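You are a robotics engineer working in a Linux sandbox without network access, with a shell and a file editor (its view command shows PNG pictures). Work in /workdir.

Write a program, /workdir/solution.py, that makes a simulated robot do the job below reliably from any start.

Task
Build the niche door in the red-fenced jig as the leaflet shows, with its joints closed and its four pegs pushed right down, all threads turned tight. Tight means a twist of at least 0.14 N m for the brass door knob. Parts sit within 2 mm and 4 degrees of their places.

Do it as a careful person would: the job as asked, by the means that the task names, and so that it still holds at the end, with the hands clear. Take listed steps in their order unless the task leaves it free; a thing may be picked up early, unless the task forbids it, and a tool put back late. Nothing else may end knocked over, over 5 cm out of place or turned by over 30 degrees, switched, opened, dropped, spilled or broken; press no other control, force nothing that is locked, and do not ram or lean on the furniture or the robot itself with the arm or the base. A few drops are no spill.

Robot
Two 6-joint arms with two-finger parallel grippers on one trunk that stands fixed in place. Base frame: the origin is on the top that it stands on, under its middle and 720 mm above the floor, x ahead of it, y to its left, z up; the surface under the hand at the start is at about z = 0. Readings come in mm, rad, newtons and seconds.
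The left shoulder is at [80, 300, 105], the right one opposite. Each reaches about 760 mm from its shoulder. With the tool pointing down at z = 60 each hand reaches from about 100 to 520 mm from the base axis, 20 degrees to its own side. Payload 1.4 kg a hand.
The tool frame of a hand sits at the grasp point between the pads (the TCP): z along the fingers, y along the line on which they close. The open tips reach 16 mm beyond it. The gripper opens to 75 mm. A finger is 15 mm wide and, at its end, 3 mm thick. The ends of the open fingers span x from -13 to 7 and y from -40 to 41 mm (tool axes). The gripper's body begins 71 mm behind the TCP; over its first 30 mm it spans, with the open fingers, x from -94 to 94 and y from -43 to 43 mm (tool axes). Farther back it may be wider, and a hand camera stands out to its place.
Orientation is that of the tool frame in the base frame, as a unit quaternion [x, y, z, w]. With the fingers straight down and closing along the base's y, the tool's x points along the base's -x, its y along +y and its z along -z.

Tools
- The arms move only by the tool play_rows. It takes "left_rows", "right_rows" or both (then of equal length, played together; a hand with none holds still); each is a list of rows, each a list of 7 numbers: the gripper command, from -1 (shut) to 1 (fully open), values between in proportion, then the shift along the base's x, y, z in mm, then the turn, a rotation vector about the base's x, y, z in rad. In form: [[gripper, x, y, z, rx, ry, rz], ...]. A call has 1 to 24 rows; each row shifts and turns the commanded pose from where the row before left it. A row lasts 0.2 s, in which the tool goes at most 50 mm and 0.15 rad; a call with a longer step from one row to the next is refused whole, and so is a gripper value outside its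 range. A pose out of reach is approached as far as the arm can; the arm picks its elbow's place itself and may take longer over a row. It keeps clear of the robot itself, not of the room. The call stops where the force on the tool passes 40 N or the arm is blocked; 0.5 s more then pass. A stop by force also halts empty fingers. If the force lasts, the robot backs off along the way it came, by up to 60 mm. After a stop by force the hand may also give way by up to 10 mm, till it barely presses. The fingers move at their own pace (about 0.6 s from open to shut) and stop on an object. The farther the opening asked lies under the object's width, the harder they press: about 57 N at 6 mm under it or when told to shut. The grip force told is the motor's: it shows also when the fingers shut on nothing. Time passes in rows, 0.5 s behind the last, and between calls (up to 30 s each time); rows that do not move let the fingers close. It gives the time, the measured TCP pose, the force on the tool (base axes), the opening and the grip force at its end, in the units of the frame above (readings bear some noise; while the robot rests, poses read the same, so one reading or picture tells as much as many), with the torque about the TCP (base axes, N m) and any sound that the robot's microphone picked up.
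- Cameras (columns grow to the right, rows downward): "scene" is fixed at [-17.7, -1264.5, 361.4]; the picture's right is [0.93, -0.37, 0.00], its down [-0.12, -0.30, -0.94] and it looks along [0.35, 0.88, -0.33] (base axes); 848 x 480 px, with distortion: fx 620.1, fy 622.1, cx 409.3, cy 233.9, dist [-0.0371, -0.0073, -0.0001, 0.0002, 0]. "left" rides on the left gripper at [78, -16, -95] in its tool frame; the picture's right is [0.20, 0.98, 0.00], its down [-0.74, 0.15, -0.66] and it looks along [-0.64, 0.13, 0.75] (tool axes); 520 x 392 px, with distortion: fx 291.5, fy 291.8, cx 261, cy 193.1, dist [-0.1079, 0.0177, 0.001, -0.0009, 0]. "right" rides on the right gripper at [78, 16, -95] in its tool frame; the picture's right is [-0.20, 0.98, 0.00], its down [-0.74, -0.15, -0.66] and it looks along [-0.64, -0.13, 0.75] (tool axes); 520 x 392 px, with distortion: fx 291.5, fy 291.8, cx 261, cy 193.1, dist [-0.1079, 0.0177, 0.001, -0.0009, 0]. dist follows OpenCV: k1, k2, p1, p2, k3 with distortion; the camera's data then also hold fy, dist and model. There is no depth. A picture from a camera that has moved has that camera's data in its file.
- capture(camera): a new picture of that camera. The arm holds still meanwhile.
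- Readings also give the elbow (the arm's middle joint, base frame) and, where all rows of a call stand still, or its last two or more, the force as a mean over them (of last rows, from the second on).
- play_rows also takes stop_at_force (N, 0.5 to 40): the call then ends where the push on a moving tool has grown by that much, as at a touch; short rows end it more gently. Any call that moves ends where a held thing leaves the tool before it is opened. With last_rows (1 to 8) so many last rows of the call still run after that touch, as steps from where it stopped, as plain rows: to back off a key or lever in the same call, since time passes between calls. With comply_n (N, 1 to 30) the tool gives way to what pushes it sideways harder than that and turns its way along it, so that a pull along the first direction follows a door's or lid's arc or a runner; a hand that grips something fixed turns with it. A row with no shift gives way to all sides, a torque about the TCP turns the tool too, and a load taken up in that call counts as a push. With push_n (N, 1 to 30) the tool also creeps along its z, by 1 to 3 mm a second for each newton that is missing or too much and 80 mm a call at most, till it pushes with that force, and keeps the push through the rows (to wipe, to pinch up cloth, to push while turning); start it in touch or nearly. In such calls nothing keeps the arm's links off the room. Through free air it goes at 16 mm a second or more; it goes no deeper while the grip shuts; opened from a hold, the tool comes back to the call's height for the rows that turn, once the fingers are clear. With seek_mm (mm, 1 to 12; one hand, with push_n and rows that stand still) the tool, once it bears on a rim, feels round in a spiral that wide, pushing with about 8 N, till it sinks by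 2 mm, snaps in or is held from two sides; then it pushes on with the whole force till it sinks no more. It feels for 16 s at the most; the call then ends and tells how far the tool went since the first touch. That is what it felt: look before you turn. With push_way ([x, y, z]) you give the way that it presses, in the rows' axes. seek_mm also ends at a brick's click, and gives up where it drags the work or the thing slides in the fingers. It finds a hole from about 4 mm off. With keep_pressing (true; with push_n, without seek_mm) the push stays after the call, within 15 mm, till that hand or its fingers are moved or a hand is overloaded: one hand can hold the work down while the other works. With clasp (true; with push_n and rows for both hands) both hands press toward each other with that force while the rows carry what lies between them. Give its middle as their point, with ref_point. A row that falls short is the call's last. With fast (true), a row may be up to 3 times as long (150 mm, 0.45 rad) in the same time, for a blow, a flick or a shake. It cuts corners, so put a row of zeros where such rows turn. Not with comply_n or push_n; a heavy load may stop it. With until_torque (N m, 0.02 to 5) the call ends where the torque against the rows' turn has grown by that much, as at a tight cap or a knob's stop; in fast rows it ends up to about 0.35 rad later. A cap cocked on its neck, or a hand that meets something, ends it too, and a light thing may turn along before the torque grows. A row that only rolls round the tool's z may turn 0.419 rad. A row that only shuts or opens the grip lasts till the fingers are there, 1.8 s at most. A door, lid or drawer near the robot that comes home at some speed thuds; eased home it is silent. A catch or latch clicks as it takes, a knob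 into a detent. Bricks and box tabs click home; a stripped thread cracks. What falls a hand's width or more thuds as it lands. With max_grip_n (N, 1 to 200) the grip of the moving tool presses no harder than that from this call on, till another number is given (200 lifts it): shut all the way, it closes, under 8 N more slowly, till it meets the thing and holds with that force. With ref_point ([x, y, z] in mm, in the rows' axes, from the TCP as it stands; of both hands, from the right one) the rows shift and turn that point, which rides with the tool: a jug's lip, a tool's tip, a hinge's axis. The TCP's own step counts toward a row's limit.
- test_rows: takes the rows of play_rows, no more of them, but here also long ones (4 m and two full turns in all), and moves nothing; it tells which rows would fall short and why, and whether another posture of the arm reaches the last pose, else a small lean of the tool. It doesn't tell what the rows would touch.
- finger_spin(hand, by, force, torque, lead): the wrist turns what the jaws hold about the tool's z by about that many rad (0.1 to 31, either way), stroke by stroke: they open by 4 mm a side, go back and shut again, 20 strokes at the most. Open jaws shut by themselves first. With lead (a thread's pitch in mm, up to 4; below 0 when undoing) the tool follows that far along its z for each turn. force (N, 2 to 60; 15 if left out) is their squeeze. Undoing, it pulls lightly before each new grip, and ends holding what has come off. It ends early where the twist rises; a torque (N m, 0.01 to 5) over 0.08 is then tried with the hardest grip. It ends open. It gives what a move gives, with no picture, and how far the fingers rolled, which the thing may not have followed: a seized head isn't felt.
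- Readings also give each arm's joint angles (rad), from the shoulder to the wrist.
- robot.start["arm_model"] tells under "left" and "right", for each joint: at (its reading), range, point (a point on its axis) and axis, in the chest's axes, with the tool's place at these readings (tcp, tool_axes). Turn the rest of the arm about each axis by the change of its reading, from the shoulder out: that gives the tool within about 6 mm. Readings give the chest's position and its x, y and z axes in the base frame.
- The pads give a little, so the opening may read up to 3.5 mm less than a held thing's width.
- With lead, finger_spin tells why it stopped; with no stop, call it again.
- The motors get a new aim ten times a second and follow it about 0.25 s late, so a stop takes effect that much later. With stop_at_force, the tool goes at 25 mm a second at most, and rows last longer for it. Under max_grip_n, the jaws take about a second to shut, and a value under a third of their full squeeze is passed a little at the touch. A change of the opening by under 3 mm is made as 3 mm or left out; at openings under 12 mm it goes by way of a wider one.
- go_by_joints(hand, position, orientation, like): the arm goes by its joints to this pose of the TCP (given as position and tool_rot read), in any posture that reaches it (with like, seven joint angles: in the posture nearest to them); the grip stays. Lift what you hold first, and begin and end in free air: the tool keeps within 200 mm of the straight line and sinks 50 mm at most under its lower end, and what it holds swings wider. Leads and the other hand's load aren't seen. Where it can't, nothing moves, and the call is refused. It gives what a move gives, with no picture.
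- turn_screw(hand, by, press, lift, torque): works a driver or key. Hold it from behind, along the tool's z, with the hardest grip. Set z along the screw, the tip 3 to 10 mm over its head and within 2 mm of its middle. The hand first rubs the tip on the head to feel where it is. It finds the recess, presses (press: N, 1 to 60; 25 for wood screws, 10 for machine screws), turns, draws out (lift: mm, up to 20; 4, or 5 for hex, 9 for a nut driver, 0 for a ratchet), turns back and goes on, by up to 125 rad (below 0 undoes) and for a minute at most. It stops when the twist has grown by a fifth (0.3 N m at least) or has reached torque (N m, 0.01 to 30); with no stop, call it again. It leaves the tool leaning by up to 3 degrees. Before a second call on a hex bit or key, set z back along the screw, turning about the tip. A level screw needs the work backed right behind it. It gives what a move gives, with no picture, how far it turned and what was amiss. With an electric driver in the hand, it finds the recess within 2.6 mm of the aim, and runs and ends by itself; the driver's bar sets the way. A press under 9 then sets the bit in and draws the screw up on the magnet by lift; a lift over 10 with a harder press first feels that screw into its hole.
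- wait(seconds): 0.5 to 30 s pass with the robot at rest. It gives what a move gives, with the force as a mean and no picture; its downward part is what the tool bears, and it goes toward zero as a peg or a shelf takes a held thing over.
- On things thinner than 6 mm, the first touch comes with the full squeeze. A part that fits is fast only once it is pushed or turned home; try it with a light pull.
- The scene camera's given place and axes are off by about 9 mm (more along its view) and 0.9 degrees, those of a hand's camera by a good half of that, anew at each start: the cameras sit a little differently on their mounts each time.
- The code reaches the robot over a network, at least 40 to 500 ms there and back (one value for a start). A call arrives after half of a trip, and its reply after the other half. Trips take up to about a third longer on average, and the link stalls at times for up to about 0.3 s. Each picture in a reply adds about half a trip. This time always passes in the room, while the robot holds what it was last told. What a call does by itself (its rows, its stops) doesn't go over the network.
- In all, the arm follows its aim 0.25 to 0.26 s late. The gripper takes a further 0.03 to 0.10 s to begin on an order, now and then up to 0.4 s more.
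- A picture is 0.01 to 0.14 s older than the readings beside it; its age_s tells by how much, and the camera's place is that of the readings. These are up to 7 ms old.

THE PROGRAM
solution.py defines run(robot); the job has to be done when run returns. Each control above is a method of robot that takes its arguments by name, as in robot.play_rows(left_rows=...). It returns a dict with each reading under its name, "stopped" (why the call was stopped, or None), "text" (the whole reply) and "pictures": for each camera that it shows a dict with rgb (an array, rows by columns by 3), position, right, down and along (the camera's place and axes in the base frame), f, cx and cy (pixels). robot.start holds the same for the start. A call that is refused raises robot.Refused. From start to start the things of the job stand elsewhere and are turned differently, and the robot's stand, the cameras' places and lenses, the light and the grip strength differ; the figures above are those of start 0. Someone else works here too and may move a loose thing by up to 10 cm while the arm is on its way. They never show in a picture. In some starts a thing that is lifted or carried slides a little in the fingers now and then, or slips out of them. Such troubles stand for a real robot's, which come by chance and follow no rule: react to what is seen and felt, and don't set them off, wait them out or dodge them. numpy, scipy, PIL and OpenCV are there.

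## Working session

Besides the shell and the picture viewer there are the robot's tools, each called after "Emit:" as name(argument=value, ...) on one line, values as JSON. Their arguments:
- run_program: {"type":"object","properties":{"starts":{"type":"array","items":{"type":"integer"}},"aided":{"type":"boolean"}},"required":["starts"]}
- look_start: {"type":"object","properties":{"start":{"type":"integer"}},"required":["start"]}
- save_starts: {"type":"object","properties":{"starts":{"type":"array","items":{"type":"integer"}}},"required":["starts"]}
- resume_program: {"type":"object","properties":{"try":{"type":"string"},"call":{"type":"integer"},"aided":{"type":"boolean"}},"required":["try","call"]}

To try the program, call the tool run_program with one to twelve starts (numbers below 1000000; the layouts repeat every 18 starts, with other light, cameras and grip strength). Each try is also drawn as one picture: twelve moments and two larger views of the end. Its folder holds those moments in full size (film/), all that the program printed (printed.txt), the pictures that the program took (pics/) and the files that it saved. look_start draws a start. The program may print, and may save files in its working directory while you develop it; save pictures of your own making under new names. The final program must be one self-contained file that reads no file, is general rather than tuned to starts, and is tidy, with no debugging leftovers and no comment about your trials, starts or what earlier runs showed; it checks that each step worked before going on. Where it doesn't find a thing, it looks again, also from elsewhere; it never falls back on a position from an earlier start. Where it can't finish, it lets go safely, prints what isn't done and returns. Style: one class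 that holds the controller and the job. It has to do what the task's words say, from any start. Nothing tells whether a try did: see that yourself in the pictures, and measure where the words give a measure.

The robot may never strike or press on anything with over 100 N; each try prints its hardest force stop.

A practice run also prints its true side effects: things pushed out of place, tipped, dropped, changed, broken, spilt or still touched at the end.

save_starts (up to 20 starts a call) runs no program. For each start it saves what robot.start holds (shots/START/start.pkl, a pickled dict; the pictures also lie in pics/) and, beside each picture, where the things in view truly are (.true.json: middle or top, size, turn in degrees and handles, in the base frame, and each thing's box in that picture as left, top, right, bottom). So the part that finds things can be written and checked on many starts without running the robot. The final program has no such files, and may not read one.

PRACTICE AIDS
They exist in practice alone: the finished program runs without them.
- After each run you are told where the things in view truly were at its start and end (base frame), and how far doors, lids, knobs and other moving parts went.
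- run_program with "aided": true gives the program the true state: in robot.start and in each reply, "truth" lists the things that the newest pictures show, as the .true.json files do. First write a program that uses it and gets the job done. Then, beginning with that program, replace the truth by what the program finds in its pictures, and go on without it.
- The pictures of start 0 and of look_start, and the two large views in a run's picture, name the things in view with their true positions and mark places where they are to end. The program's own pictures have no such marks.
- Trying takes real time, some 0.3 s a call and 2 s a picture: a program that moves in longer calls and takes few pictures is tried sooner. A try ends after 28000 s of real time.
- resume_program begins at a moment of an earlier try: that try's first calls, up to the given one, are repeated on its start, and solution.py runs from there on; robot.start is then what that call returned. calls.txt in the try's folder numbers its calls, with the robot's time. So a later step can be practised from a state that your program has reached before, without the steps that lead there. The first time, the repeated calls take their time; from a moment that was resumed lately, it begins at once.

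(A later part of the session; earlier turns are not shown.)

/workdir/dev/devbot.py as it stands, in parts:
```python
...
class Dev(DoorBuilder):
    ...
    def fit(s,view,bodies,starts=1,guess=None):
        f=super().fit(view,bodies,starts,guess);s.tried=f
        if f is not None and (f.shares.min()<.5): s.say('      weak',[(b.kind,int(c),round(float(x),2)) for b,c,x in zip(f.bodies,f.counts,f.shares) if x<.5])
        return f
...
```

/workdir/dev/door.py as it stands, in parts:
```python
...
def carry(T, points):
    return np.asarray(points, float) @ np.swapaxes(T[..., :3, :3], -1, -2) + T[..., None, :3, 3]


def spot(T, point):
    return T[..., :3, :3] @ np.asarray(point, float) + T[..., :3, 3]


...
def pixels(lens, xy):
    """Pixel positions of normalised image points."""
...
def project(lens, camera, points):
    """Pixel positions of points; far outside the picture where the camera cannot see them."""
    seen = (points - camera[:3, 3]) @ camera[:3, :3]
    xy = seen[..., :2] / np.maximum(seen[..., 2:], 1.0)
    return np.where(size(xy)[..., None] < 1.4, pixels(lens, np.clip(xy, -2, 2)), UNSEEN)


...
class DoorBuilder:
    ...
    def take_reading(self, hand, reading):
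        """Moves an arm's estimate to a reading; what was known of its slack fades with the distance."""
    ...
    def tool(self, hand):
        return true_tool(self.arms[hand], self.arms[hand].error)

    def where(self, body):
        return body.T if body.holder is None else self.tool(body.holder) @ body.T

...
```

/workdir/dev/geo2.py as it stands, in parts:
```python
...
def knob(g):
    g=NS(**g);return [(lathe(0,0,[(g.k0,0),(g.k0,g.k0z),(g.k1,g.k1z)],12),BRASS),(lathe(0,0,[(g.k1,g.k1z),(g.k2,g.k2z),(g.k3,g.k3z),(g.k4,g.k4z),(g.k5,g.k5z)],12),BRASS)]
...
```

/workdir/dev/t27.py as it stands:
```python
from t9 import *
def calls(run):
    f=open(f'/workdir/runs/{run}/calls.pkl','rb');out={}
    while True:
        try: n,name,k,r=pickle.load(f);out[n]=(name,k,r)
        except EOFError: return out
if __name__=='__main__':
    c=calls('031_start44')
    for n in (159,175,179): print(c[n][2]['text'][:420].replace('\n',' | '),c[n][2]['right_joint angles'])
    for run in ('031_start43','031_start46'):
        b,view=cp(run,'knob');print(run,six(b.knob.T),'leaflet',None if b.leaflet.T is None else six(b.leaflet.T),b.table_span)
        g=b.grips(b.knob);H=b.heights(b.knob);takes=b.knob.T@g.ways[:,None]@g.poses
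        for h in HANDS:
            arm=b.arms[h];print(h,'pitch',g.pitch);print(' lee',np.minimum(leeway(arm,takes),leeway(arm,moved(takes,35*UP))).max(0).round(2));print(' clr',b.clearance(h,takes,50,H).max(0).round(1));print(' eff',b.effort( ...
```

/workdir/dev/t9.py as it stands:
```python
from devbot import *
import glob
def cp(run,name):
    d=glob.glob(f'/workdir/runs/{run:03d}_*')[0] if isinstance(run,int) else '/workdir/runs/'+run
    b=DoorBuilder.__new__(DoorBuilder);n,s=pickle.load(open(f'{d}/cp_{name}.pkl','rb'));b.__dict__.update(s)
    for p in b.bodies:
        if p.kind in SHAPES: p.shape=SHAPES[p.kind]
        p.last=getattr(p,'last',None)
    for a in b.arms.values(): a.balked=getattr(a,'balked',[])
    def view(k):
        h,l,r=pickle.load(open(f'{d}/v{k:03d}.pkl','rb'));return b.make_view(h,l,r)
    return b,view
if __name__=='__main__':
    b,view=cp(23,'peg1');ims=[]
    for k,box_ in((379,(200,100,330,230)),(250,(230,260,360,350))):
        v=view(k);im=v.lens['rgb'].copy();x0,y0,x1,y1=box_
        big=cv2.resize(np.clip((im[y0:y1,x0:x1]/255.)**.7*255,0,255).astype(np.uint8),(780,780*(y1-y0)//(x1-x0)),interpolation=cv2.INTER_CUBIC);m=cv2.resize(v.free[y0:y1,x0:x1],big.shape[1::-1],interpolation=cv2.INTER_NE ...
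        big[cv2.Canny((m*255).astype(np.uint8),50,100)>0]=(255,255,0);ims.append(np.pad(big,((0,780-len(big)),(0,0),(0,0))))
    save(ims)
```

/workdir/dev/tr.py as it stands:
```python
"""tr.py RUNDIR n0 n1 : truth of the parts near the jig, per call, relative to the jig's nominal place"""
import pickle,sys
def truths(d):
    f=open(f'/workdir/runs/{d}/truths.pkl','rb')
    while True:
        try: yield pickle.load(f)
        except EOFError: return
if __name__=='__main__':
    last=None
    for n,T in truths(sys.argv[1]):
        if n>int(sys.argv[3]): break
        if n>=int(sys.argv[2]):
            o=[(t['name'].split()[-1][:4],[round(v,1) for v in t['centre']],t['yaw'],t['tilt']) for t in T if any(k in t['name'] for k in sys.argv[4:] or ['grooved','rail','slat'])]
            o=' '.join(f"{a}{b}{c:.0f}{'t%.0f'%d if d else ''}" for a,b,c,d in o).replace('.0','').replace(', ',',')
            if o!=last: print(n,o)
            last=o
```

View /workdir/out/a.png

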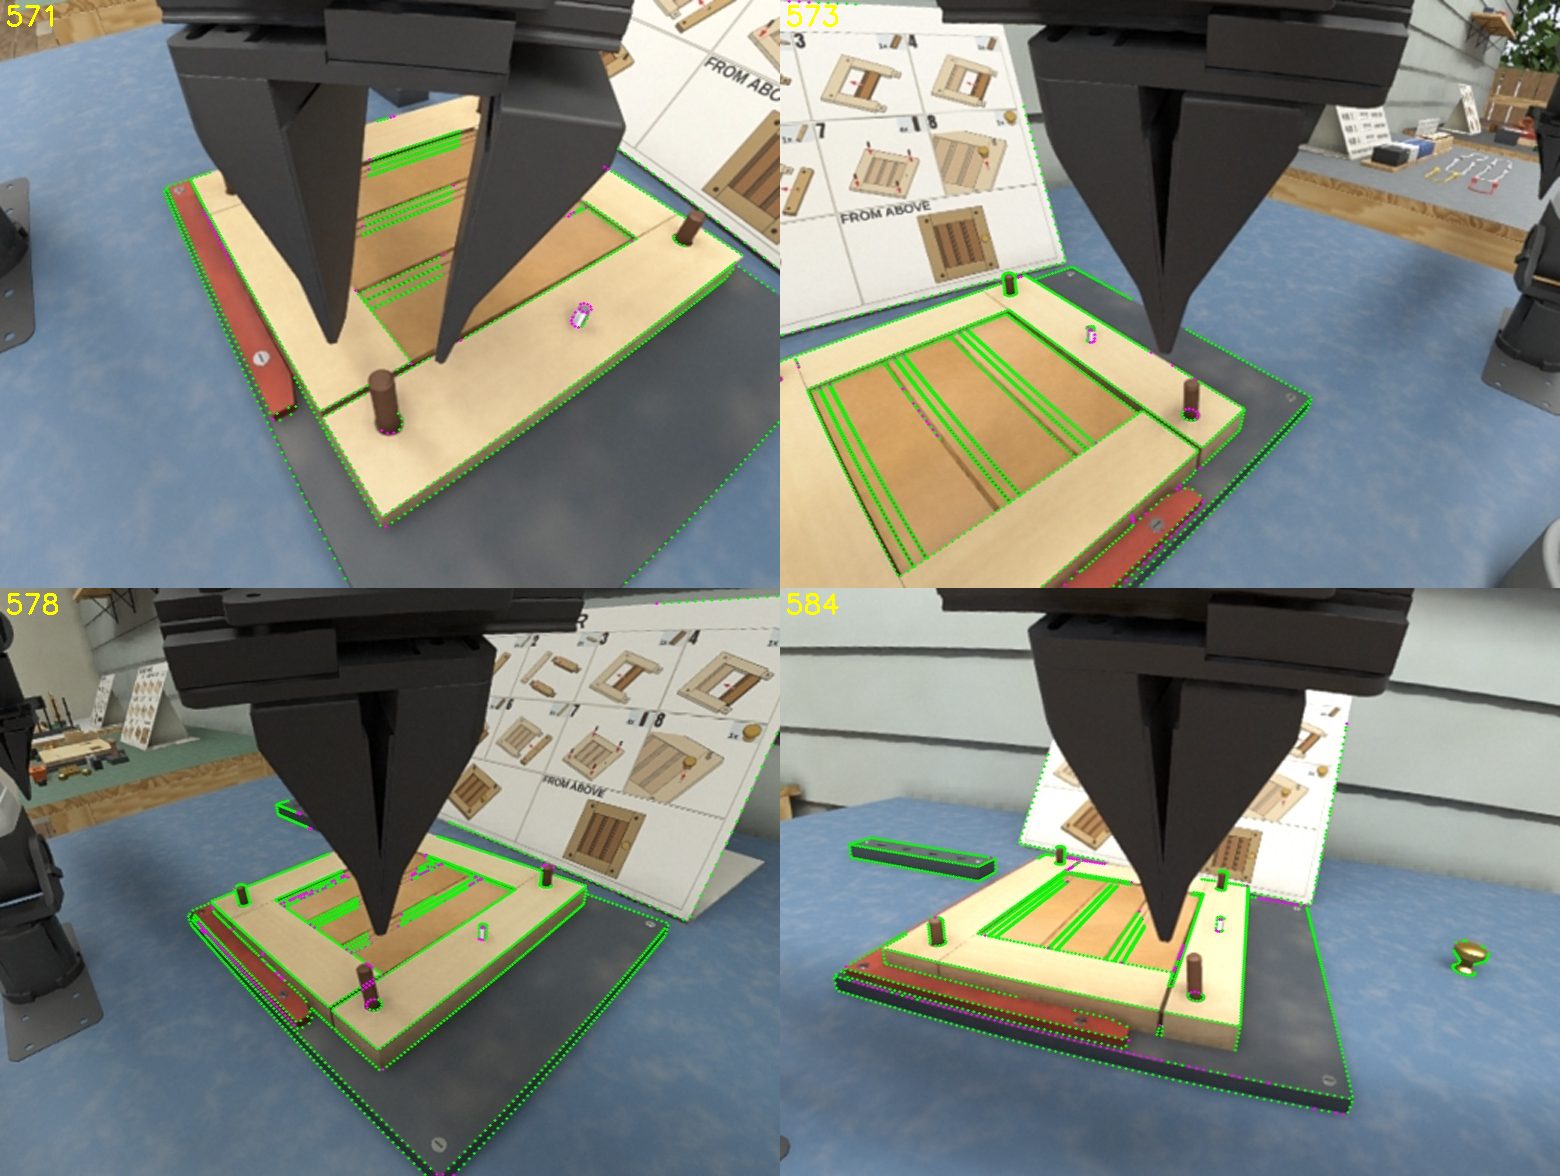

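```bash
cd /workdir; G='checkpoint\|left at\|pushed to\|Trying\|^plan \|^hold\|search\|found\|apart\|^slat\|^stud\|^rail\|stroke'; grep -n "$G" runs/032_start44/log.txt | cut -c1-140 | grep -v "peg" | head -70; grep -B7 "out of reach\.$" runs/032_start44/log.txt | cut -c1-170; grep -B8 "does not show on" runs/032_start44/log.txt | cut -c1-200
```

```text
153:checkpoint rail1 call 47
154:plan rail [ 540.72 -302.74    0.12  -33.29] right cost 4.7 goal 0 rest None take [-33.16   0.    25.31   0.   -35.     0.  ] 0.7 s
171:hold rail True [ 0.6  0.  -1.2 -0.   0.2  0.1]
206:left at [ 0.5  1.2 -0.  -0.   0.   0.1]
209:rail [ 0.6  0.7  0.  -0.  -0.   0.1]
210:checkpoint rail2 call 86
211:plan rail [ 237.16 -311.98   -0.04 -177.74] right cost 2.8 goal 0 rest None take [-24.92  -0.    25.74   0.   -20.   180.  ] 0.0 s
216:Trying again: the right arm was stopped: out of reach.
217:checkpoint rail2_1 call 90
219:plan rail [ 236.48 -311.94   -0.01 -177.76] right cost 4.8 goal 0 rest None take [-50.84  -0.    25.31   0.   -35.   180.  ] 0.5 s
235:hold rail True [ 2.5  0.3  4.8  0.1 -4.4  0.3]
269:left at [-0.1 -1.5  0.  -0.  -0.   0. ]
275:rail [ 0.2  0.7  0.1 -0.  -0.   0. ]
276:checkpoint slat1 call 130
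277:plan slat [244.26 337.15   0.09 -12.06] left cost 1.0 goal 0 rest None take [-0.   0.  18.8  0.  -0.   0. ] 0.0 s
293:hold slat True [ 0.6  0.  -0.2  0.1 -0.1  0. ]
375:left at [ -0.1 -20.3   0.1  -0.    0.    0.3]
393:pushed to [-0.   0.5  0.  -0.   0.   0. ]
396:slat [ 0.1  0.5  0.  -0.   0.  -0.1]
397:checkpoint slat2 call 203
398:plan slat [337.6  488.75   0.07  14.06] left cost 1.0 goal 0 rest None take [-0.   0.  18.8  0.  -0.   0. ] 0.0 s
412:hold slat True [-0.7  0.  -1.1  0.1 -0.2  0. ]
489:left at [  0.2 -19.6   0.1  -0.    0.    0.4]
505:pushed to [ 0.2  0.8  0.  -0.   0.   0.1]
508:slat [ 0.4  0.6  0.1 -0.   0.  -0.1]
509:checkpoint slat3 call 268
510:plan slat [336.   597.89  -0.05 -10.86] left cost 1.2 goal 0 rest None take [ -1.56   0.    19.67   0.   -10.     0.  ] 0.0 s
525:hold slat True [-0.9 -0.  -0.   0.1  0.1 -0.2]
780:left at [ -1.9 -52.6   0.2  -0.   -0.   -0.1]
789:slat [ -0.5 -53.4   0.3  -0.   -0.   -0. ]
790:apart rail 1 [  1.9 -16.1   0.2  -0.1  -0.    1.2]
791:checkpoint rail1_1 call 419
810:pushed to [ 0.7  0.7  0.   0.  -0.   0.3]
813:rail [ 0.9 -0.   0.  -0.  -0.   0.4]
814:checkpoint slat3_1 call 434
815:plan slat [343.99  35.08  11.71  -0.23] left cost 1.2 goal 0 rest None take [ -1.56   0.    19.67   0.   -10.     0.  ] 0.0 s
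896:left at [  0.9 -21.4   0.2  -0.    0.    0.2]
914:pushed to [ 0.4  1.2  0.  -0.  -0.   0.1]
917:slat [ 1.3  0.6  0.  -0.  -0.  -0. ]
918:checkpoint studdedstile call 494
919:plan studded stile [ 289.53 -136.73    0.15  -11.15] right cost 1.2 goal 0 rest None take [ -1.56   0.    20.67   0.   -10.     0.  ] 0.
933:hold studded stile True [ 0.8 -0.  -0.7 -0.   0.1  0.2]
1012:left at [  2.6 -17.    0.2  -0.   -0.   -0.4]
1028:pushed to [ 1.4 -0.3  0.   0.  -0.  -0.1]
1031:studded stile [ 2.   0.3  0.  -0.  -0.  -0.1]
1262:checkpoint knob call 736
1263:plan knob [ 466.3  -162.62    0.06    4.07] right cost 6.3 goal None rest [260.   -41.87  12.     0.  ] take [  0.    0.   24.8   0.   
1280:hold knob True [-0.1 -0.  -0.3  0.  -0.7 -0. ]
1289:plan knob [260.76 -41.23  12.    -0.34] left cost 1.7 goal 3 rest None take [   0.     0.    24.8    0.     0.  -165. ] 0.0 s
1310:hold knob True [ 0.3 -0.   0.3 -0.1 -0.   0. ]
1335:stroke [0.05 0.04 0.05 0.04 0.05 0.09] [  -0.1   -0.6    5.     0.1    0.3 -154.6]
1349:stroke [0.03 0.08 0.07 0.03 0.08 0.07] [  -0.8   -1.3    6.4   -0.6   -0.1 -154.3]
1366:stroke [0.04 0.04 0.04 0.07 0.01 0.05] [   1.3    0.4    4.4    0.1   -0.4 -154.2]
1382:stroke [0.07 0.06 0.03 0.09 0.06 0.03] [   1.2   -0.2    5.6    0.3    0.4 -153.1]
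1396:stroke [0.05 0.03 0.02 0.04 0.06 0.1 ] [   1.2    0.6    5.7   -0.3    0.4 -152.7]
1403:Trying again: the knob does not show on its stud.
1404:checkpoint knob_1 call 856
1406:plan knob [347.06  38.06  36.66  67.1 ] left cost 2.0 goal 3 rest None take [  0.   -0.   24.8   0.   -0.  140. ] 0.0 s
1418:stroke [0.   0.   0.   0.01] [  -0.1   -0.2    3.9    0.1   -0.3 -152.8]
1434:stroke [0.02 0.01 0.06 0.02 0.04 0.07] [   1.5    0.6    3.8    0.1    0.2 -152.5]
1447:stroke [0.02 0.02 0.03 0.07 0.06 0.  ] [  -0.3   -1.4    3.1    0.     0.2 -152.2]
1462:stroke [0.03 0.06 0.04 0.03 0.03 0.02] [   0.6    0.1    3.5    0.1   -0.4 -151.8]
1469:Trying again: the knob does not show on its stud.
1470:checkpoint knob_2 call 914
1472:plan knob [346.59  38.13  34.27  67.74] left cost 1.9 goal 3 rest None take [  0.   -0.   24.8   0.   -0.  140. ] 0.0 s
1486:stroke [0.   0.   0.   0.01] [  -0.2   -0.1    2.1   -0.2   -0.1 -152. ]
1500:stroke [0.07 0.05 0.04 0.06 0.06 0.04] [   0.7   -0.1    1.    -0.5   -0.1 -151.8]
1513:stroke [0.09 0.04 0.08 0.08 0.14 0.18] [   1.7    0.1    0.6   -0.3   -0.2 -149.7]
1533:tight [ 0.33 -0.01  0.09  0.25  0.36  0.71] idle 0.07 strokes 3
1546:checkpoint end call 983
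rail [ 0.6  0.7  0.  -0.  -0.   0.1]
checkpoint rail2 call 86
plan rail [ 237.16 -311.98   -0.04 -177.74] right cost 2.8 goal 0 rest None take [-24.92  -0.    25.74   0.   -20.   180.  ] 0.0 s
#87 t193.0 r n20 g0.73 d[ -38.41 -351.9  -105.8    -6.11    9.1   -57.77]  -> [ 258.6 -313.6   58.7] F[ 1.1 -0.2  0.3] w64.6 
#88 look r dtool [ 0.31  0.78 -0.11  0.11  0.    0.08] [('jig', 15, 1.0), ('stud', 129, 0.98), ('knob', 25, 0.6), ('leaf', 12, 0.92), ('rail', 111, 0.99)]
#89 t194.7 r n1 g0.73 d[-2.8   0.53 -4.86  0.14  0.14  0.45]  -> [ 254.2 -313.8   54.5] F[0.2 0.4 1. ] w64.6 
#90 t195.9 r n3 g0.73 d[  1.42   0.86 -26.71   0.01  -0.34  -0.13]  -> [ 254.9 -314.2   47.1] F[ 0.3 -0.4 -0.4] w64.6 
Trying again: the right arm was stopped: out of reach.
#851 t1550.0 l n6 g-1.00 d[  0.17   1.23  -1.94  -1.08   2.21 -29.91]  -> [348.5  53.7  63.2] F[-1.8  0.8  0.6] w28.4 
stroke [0.05 0.03 0.02 0.04 0.06 0.1 ] [   1.2    0.6    5.7   -0.3    0.4 -152.7]
#852 t1551.0 l n1 g-1.00 d[ 2.66  0.15  2.95  0.14 -0.44  0.59]  -> [348.   52.9  63.5] F[-1.5  2.6  0.5] w28.4 
#853 t1552.2 l n1 g0.17 d[0. 0. 0. 0. 0. 0.] {'max_grip_n': 200} -> [348.8  53.3  64. ] F[-1.9  2.2 -0.7] w44.4 
#854 t1557.7 l n24 g0.17 d[ -3.57  -4.59   3.44   3.32  -7.25 114.81]  -> [346.   48.5  66.3] F[-0.1 -0.2 -0.4] w44.4 
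#855 t1562.8 l n21 g0.17 d[  1.4   -0.21  -5.71   4.41  -5.86 104.73]  -> [347.6  48.8  60.1] F[-1.4  0.8 -0.5] w44.4 
      weak [('knob', 39, 0.44)]
#856 look l dtool [-0.71 -0.12  0.17 -0.08  0.03  0.02] [('jig', 79, 0.94), ('groo', 19, 0.89), ('stud', 156, 0.96), ('rail', 24, 0.88), ('rail', 96, 0.82), ('slat', 165, 0.81), ('slat', 161, 0.96), (
Trying again: the knob does not show on its stud.
--
#909 t1682.7 l n6 g-1.00 d[ -0.17   1.55  -1.92  -1.03   2.21 -29.91]  -> [347.1  52.9  61.1] F[ 0.5 -1.   1.6] w28.4 
stroke [0.03 0.06 0.04 0.03 0.03 0.02] [   0.6    0.1    3.5    0.1   -0.4 -151.8]
#910 t1683.7 l n1 g-1.00 d[ 2.33  0.27  2.86 -0.34 -0.82  0.23]  -> [347.5  53.3  61.2] F[ 0.8 -0.2  0.3] w28.4 
#911 t1684.9 l n1 g0.17 d[0. 0. 0. 0. 0. 0.] {'max_grip_n': 200} -> [346.5  53.4  59.9] F[-0.5  0.1 -0.7] w44.4 
#912 t1690.4 l n24 g0.17 d[ -2.1   -3.77   3.24   3.36  -6.81 114.48]  -> [344.7  49.3  62.6] F[ 2.5 -1.1 -0.2] w44.4 
#913 t1695.4 l n21 g0.17 d[  1.4   -0.15  -5.74   4.35  -5.89 104.73]  -> [346.6  49.6  57.5] F[ 1.3 -0.2 -0.3] w44.4 
      weak [('knob', 39, 0.49), ('slat', 72, 0.4)]
#914 look l dtool [-0.21  0.01 -0.02 -0.04  0.03  0.04] [('jig', 76, 0.93), ('groo', 22, 0.77), ('stud', 154, 0.97), ('rail', 22, 0.91), ('rail', 94, 0.9), ('slat', 163, 0.8), ('slat', 151, 0.99), ('p
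Trying again: the knob does not show on its stud.
```

```bash
cd /workdir; python - <<'EOF'
import cv2,numpy as np,pickle,sys
sys.path.insert(0,'dev')
from t9 import *
b,view=cp('032_start44','knob_1');ims=[]
for n in (856,914):
    v=view(n);b.take_reading(v.hand,v.reading);cam=b.where(b.arms['left'].camera)
    f=b.fit(v,[b.knob,b.studded],4);print(f.shares,f.counts)
    c=project(v.lens,cam,spot(b.knob.T,14*UP)[None])[0].astype(int);R=55;k=7
    im=cv2.resize(v.lens['rgb'][c[1]-R:c[1]+R,c[0]-R:c[0]+R],None,fx=k,fy=k,interpolation=cv2.INTER_CUBIC)
    for u,g in zip((pixels(v.lens,f.xy)-c+R+.5)*k,f.good): cv2.circle(im,tuple(u.astype(int)),3,(0,255,0) if g else (255,0,255),-1)
    ims.append(im[::-1,::-1])
cv2.imwrite('out/a.png',np.hstack(ims)[:,:,::-1])
EOF
python - <<'EOF'
import sys;sys.path.insert(0,'/workdir/dev')
from t27 import *
c=calls('032_start44');r=c[90][2];print([l for l in r['text'].split('\n') if 'reach' in l],r['right_joint angles'],r['right_position'])
b,view=cp('032_start44','rail2_1');arm=b.arms['right'];print(arm.error[12:15],arm.points.round(),six(b.tool('right')))
print(carry(arm.read,[(78,16,-95),(94,16,-95),(78,16,-79)]).round(),spot(arm.read,arm.wrist).round())
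b,view=cp('031_start44','rail2_1');arm=b.arms['right'];print(carry(arm.read,[(78,16,-95),(94,16,-95),(78,16,-79)]).round(),spot(arm.read,arm.wrist).round())
EOF
```

```text
[0.44 0.97] [ 39 156]
[0.36 0.97] [ 42 155]
["right hand out of reach, approached as far as the arm can: row 2 (row 2: the arm would meet the robot's body; short by 8.0 mm and 0.0 rad)"] [-0.063, -0.382, 0.0, 2.433, 0.792, 1.557, -0.099] [254.9, -314.2, 47.1]
[-2.03  0.03 -0.37] [[  60. -300.   64.]
 [  80. -300.  105.]
 [ 197. -299.  342.]
 [ 448. -298.  362.]
 [ 485. -298.  286.]
 [ 445. -298.  252.]] [ 260.54 -312.26   48.95 -179.84   19.76 -177.71]
[[ 152. -301.  115.]
 [ 137. -301.  110.]
 [ 157. -301.   99.]] [ 248. -312.  219.]
[[ 139. -300.  140.]
 [ 123. -301.  138.]
 [ 141. -300.  124.]] [ 251. -310.  227.]
```

View /workdir/out/a.png

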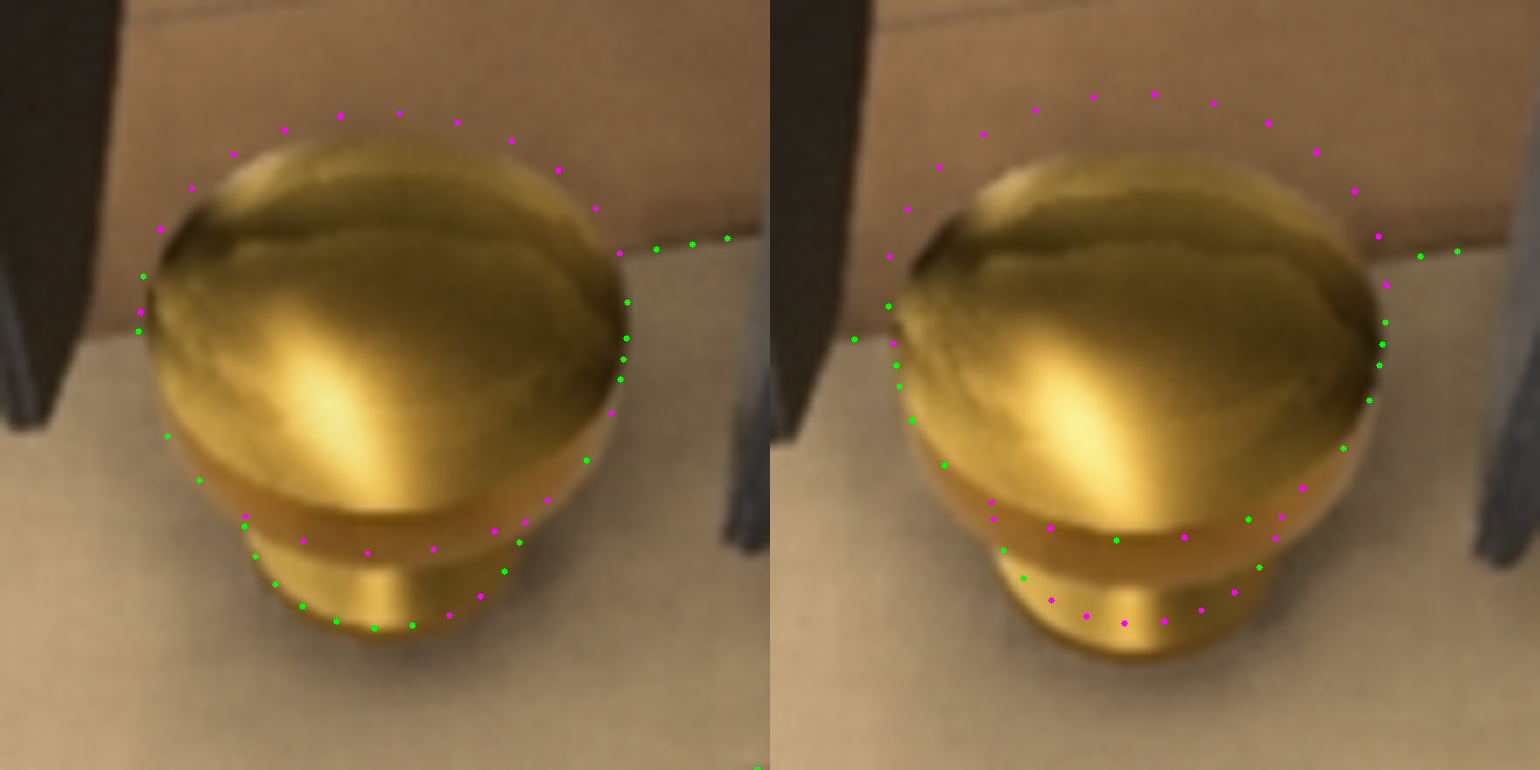

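```bash
cd /workdir; n=$(grep "checkpoint studdedstile " runs/032_start37/log.txt | awk '{print $4}'); python dev/lt.py 032_start37 $n $((n+45)) studded | grep -v "^weak" | cut -c1-150 | sed -n '10,60p'
```

```text
#321 r n1 F[0.7 -1.3 -0.2] w64.8
#322 r n1 {max_grip_n: 200} F[-0.8 0.4 0.] w44.7
#323 r n2 F[0.3 0.4 -1.6] w44.7  T: stil[227,-524,28]-88t1
#324 r n12 F[-0.4 -0.1 0.8] w44.9  T: stil[339,-409,27]-90
#325 look r dtool [-0.38 -0.65 0.35 0.06 0.06 -0.06] [(jig,38,0.92),(leaf,15,0.93),(rail,49,0.98),(slat,12,1.0),(slat,337,0.91)]
#325 look r dtool [-0.07 -0.02 0.01 0.01 0.01 -0.02] [(jig,41,0.85),(stud,152,0.92),(leaf,23,0.96),(rail,49,0.98),(slat,12,1.0),(slat,335,0.91)]
hold studded stile True [1.9 0.1 21.1 -0. 0.7 0.1]
#326 r n2 F[0.3 0.6 -0.6] w4.4  T: stil[340,-406,33]-90
Trying again: the right arm was stopped: it lost its load.
checkpoint studdedstile_1 call 326
#327 r n3 F[0.4 -0.5 -1.7] w4.4  T: stil[341,-405,67]-90t1
search studded stile [335. -404. 19.]
#328 r n13 F[-0.8 -0.8 -1.2] w4.4  T: stil[262,-362,140]-120t19
#330 r n20 F[0.5 -0.5 -2.6] w4.4  T: stil[244,-460,122]-60t29
#329 look r dtool [-0.4 0.03 0.1 -0.01 0.08 -0.1] [(jig,116,0.54),(leaf,42,0.9),(rail,152,0.99),(slat,129,0.97),(slat,54,0.93),(slat,263,0.87)]
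#331 look r dtool [-0.4 -0.02 0.49 -0.12 -0. -0.09] [(jig,407,0.54),(groo,155,0.99),(knob,44,0.8),(leaf,69,0.96),(rail,189,0.83),(slat,274,0.95),(slat
#332 r n17 F[-0.5 -0.1 -0.9] w4.4  T: stil[277,-368,154]-107t7
#334 r n8 F[-0.4 0.6 -1.9] w4.4  T: stil[298,-465,175]-125t15
#336 r n7 F[2.1 -1.5 -0.4] w4.4  T: stil[214,-408,117]-125t2
#338 r n13 F[3.4 0.4 -0.6] w4.4  T: stil[248,-297,113]-89t4
#339 look r dtool [1.72 -0.39 -0.32 -0.05 -0.37 -0.14] [(jig,363,0.71),(groo,172,0.99),(knob,45,0.73),(leaf,35,1.0),(rail,47,0.98),(rail,168,0.52),(sl
#333 look r dtool [-1.24 0.43 0.02 0.06 0.22 0.03] [(jig,91,0.71),(groo,56,1.0),(knob,32,0.88),(leaf,36,0.94),(rail,129,0.99),(slat,213,0.92),(slat,17
#335 look r dtool [-0.63 0.41 -0.08 0.05 0.03 0.08] [(jig,82,0.68),(leaf,53,1.0),(rail,98,0.9)]
#337 look r dtool [0.74 -0.35 -0.39 -0.23 -0.2 -0.08] [(leaf,33,1.0),(rail,97,0.98),(rail,80,0.91),(slat,28,0.86),(slat,277,0.92)]
#340 r n24 F[-1. 0.8 -1.6] w4.4  T: stil[88,-504,104]-169t7
#341 r n2 F[-0.4 0.3 -1.7] w4.4  T: stil[76,-508,103]-172t7
#342 l n24 F[0.6 0.7 0.1] w0.0
#343 l n21 F[0. 0.7 -0.5] w0.0  T: stil[76,-508,104]-172t7
#345 l n24 F[0. 1.2 -1.] w0.0
#346 l n21 F[0.6 0. -0.1] w0.0
#347 r n12 F[0.3 0.1 -1.9] w4.4  T: stil[198,-477,151]-145t1
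#349 r n23 F[0. 0.3 -1.4] w4.4  T: stil[274,-238,157]-76t2
#351 r n8 F[-0.6 -0.2 -2.1] w4.4  T: stil[295,-139,174]-57t10
#353 r n13 F[-1.5 0.3 -2.5] w4.4  T: stil[348,-299,176]-92t10
#355 r n23 F[1.7 -1.3 -0.8] w4.4  T: stil[164,-570,174]-162t10
#357 r n7 F[0.1 -2.4 -0.1] w4.4  T: stil[122,-476,115]-163t7
#359 r n24 F[0.5 -0.2 -1.6] w4.4  T: stil[245,-269,111]-83t8
#360 r n9 F[2.2 0. -0.9] w4.4  T: stil[209,-187,112]-55t7
#352 look r dtool [-1.2 -0.6 0.4 -0.07 0.18 -0.07] [(groo,126,0.56),(leaf,53,1.0),(rail,102,0.99),(slat,168,0.99),(slat,196,0.74),(slat,127,0.98),(peg
#354 look r dtool [-0.04 0.86 -0.7 -0.02 0.06 0.15] [(jig,237,0.82),(groo,80,1.0),(knob,45,0.78),(leaf,98,0.83),(slat,111,0.53),(slat,130,0.83),(peg,4
#350 look r dtool [-0.15 -0.42 -0.29 -0.03 0.03 -0.08] [(jig,383,0.97),(groo,153,0.53),(knob,41,0.73),(leaf,69,0.97),(rail,98,0.89),(slat,282,0.85),(p
```

```bash
cd /workdir; ls; ls dev; wc -l dev/p*.py; ls runs 2>/dev/null | tail -20
```

```text
dev
out
pics
runs
shots
solution.py
start0
__pycache__
bot.py
build.sh
c1.py
c2.py
data.py
dbg.py
devbot.py
door.py
ed.py
edgestat.py
entries.py
final.py
fing.pkl
fing.py
geo.py
geo2.py
geo3.py
grid.py
jigobs.pkl
kerr.py
kin.py
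last.py
layouts.py
list.py
lt.py
mont.py
p1_geometry.py
p2_shapes.py
p3_vision.py
p4_class.py
p5_search.py
p6_handling.py
p7_job.py
p8_pegs.py
p9_run.py
partobs.pkl
pegs.py
resume.sh
sheet.py
show.py
stiff.py
t1.py
t10.py
t11.py
t12.py
t13.py
t14.py
t15.py
t16.py
t17.py
t18.py
t19.py
t2.py
t20.py
t21.py
t22.py
t23.py
t24.py
t25.py
t26.py
t27.py
t28.py
t29.py
t3.py
t4.py
t5.py
t6.py
t7.py
t8.py
t9.py
tr.py
vis0.py
wrapper.py
   220 dev/p1_geometry.py
   127 dev/p2_shapes.py
   323 dev/p3_vision.py
   331 dev/p4_class.py
   194 dev/p5_search.py
   237 dev/p6_handling.py
   258 dev/p7_job.py
   118 dev/p8_pegs.py
   105 dev/p9_run.py
    10 dev/pegs.py
  1923 total
027_start17
027_start2
028_start1
028_start12
028_start14
028_start17
029_start17
030_start41
031_start43
031_start44
031_start46
031_start47
031_start50
031_start52
032_start37
032_start43
032_start44
032_start46
032_start49
032_start51
```

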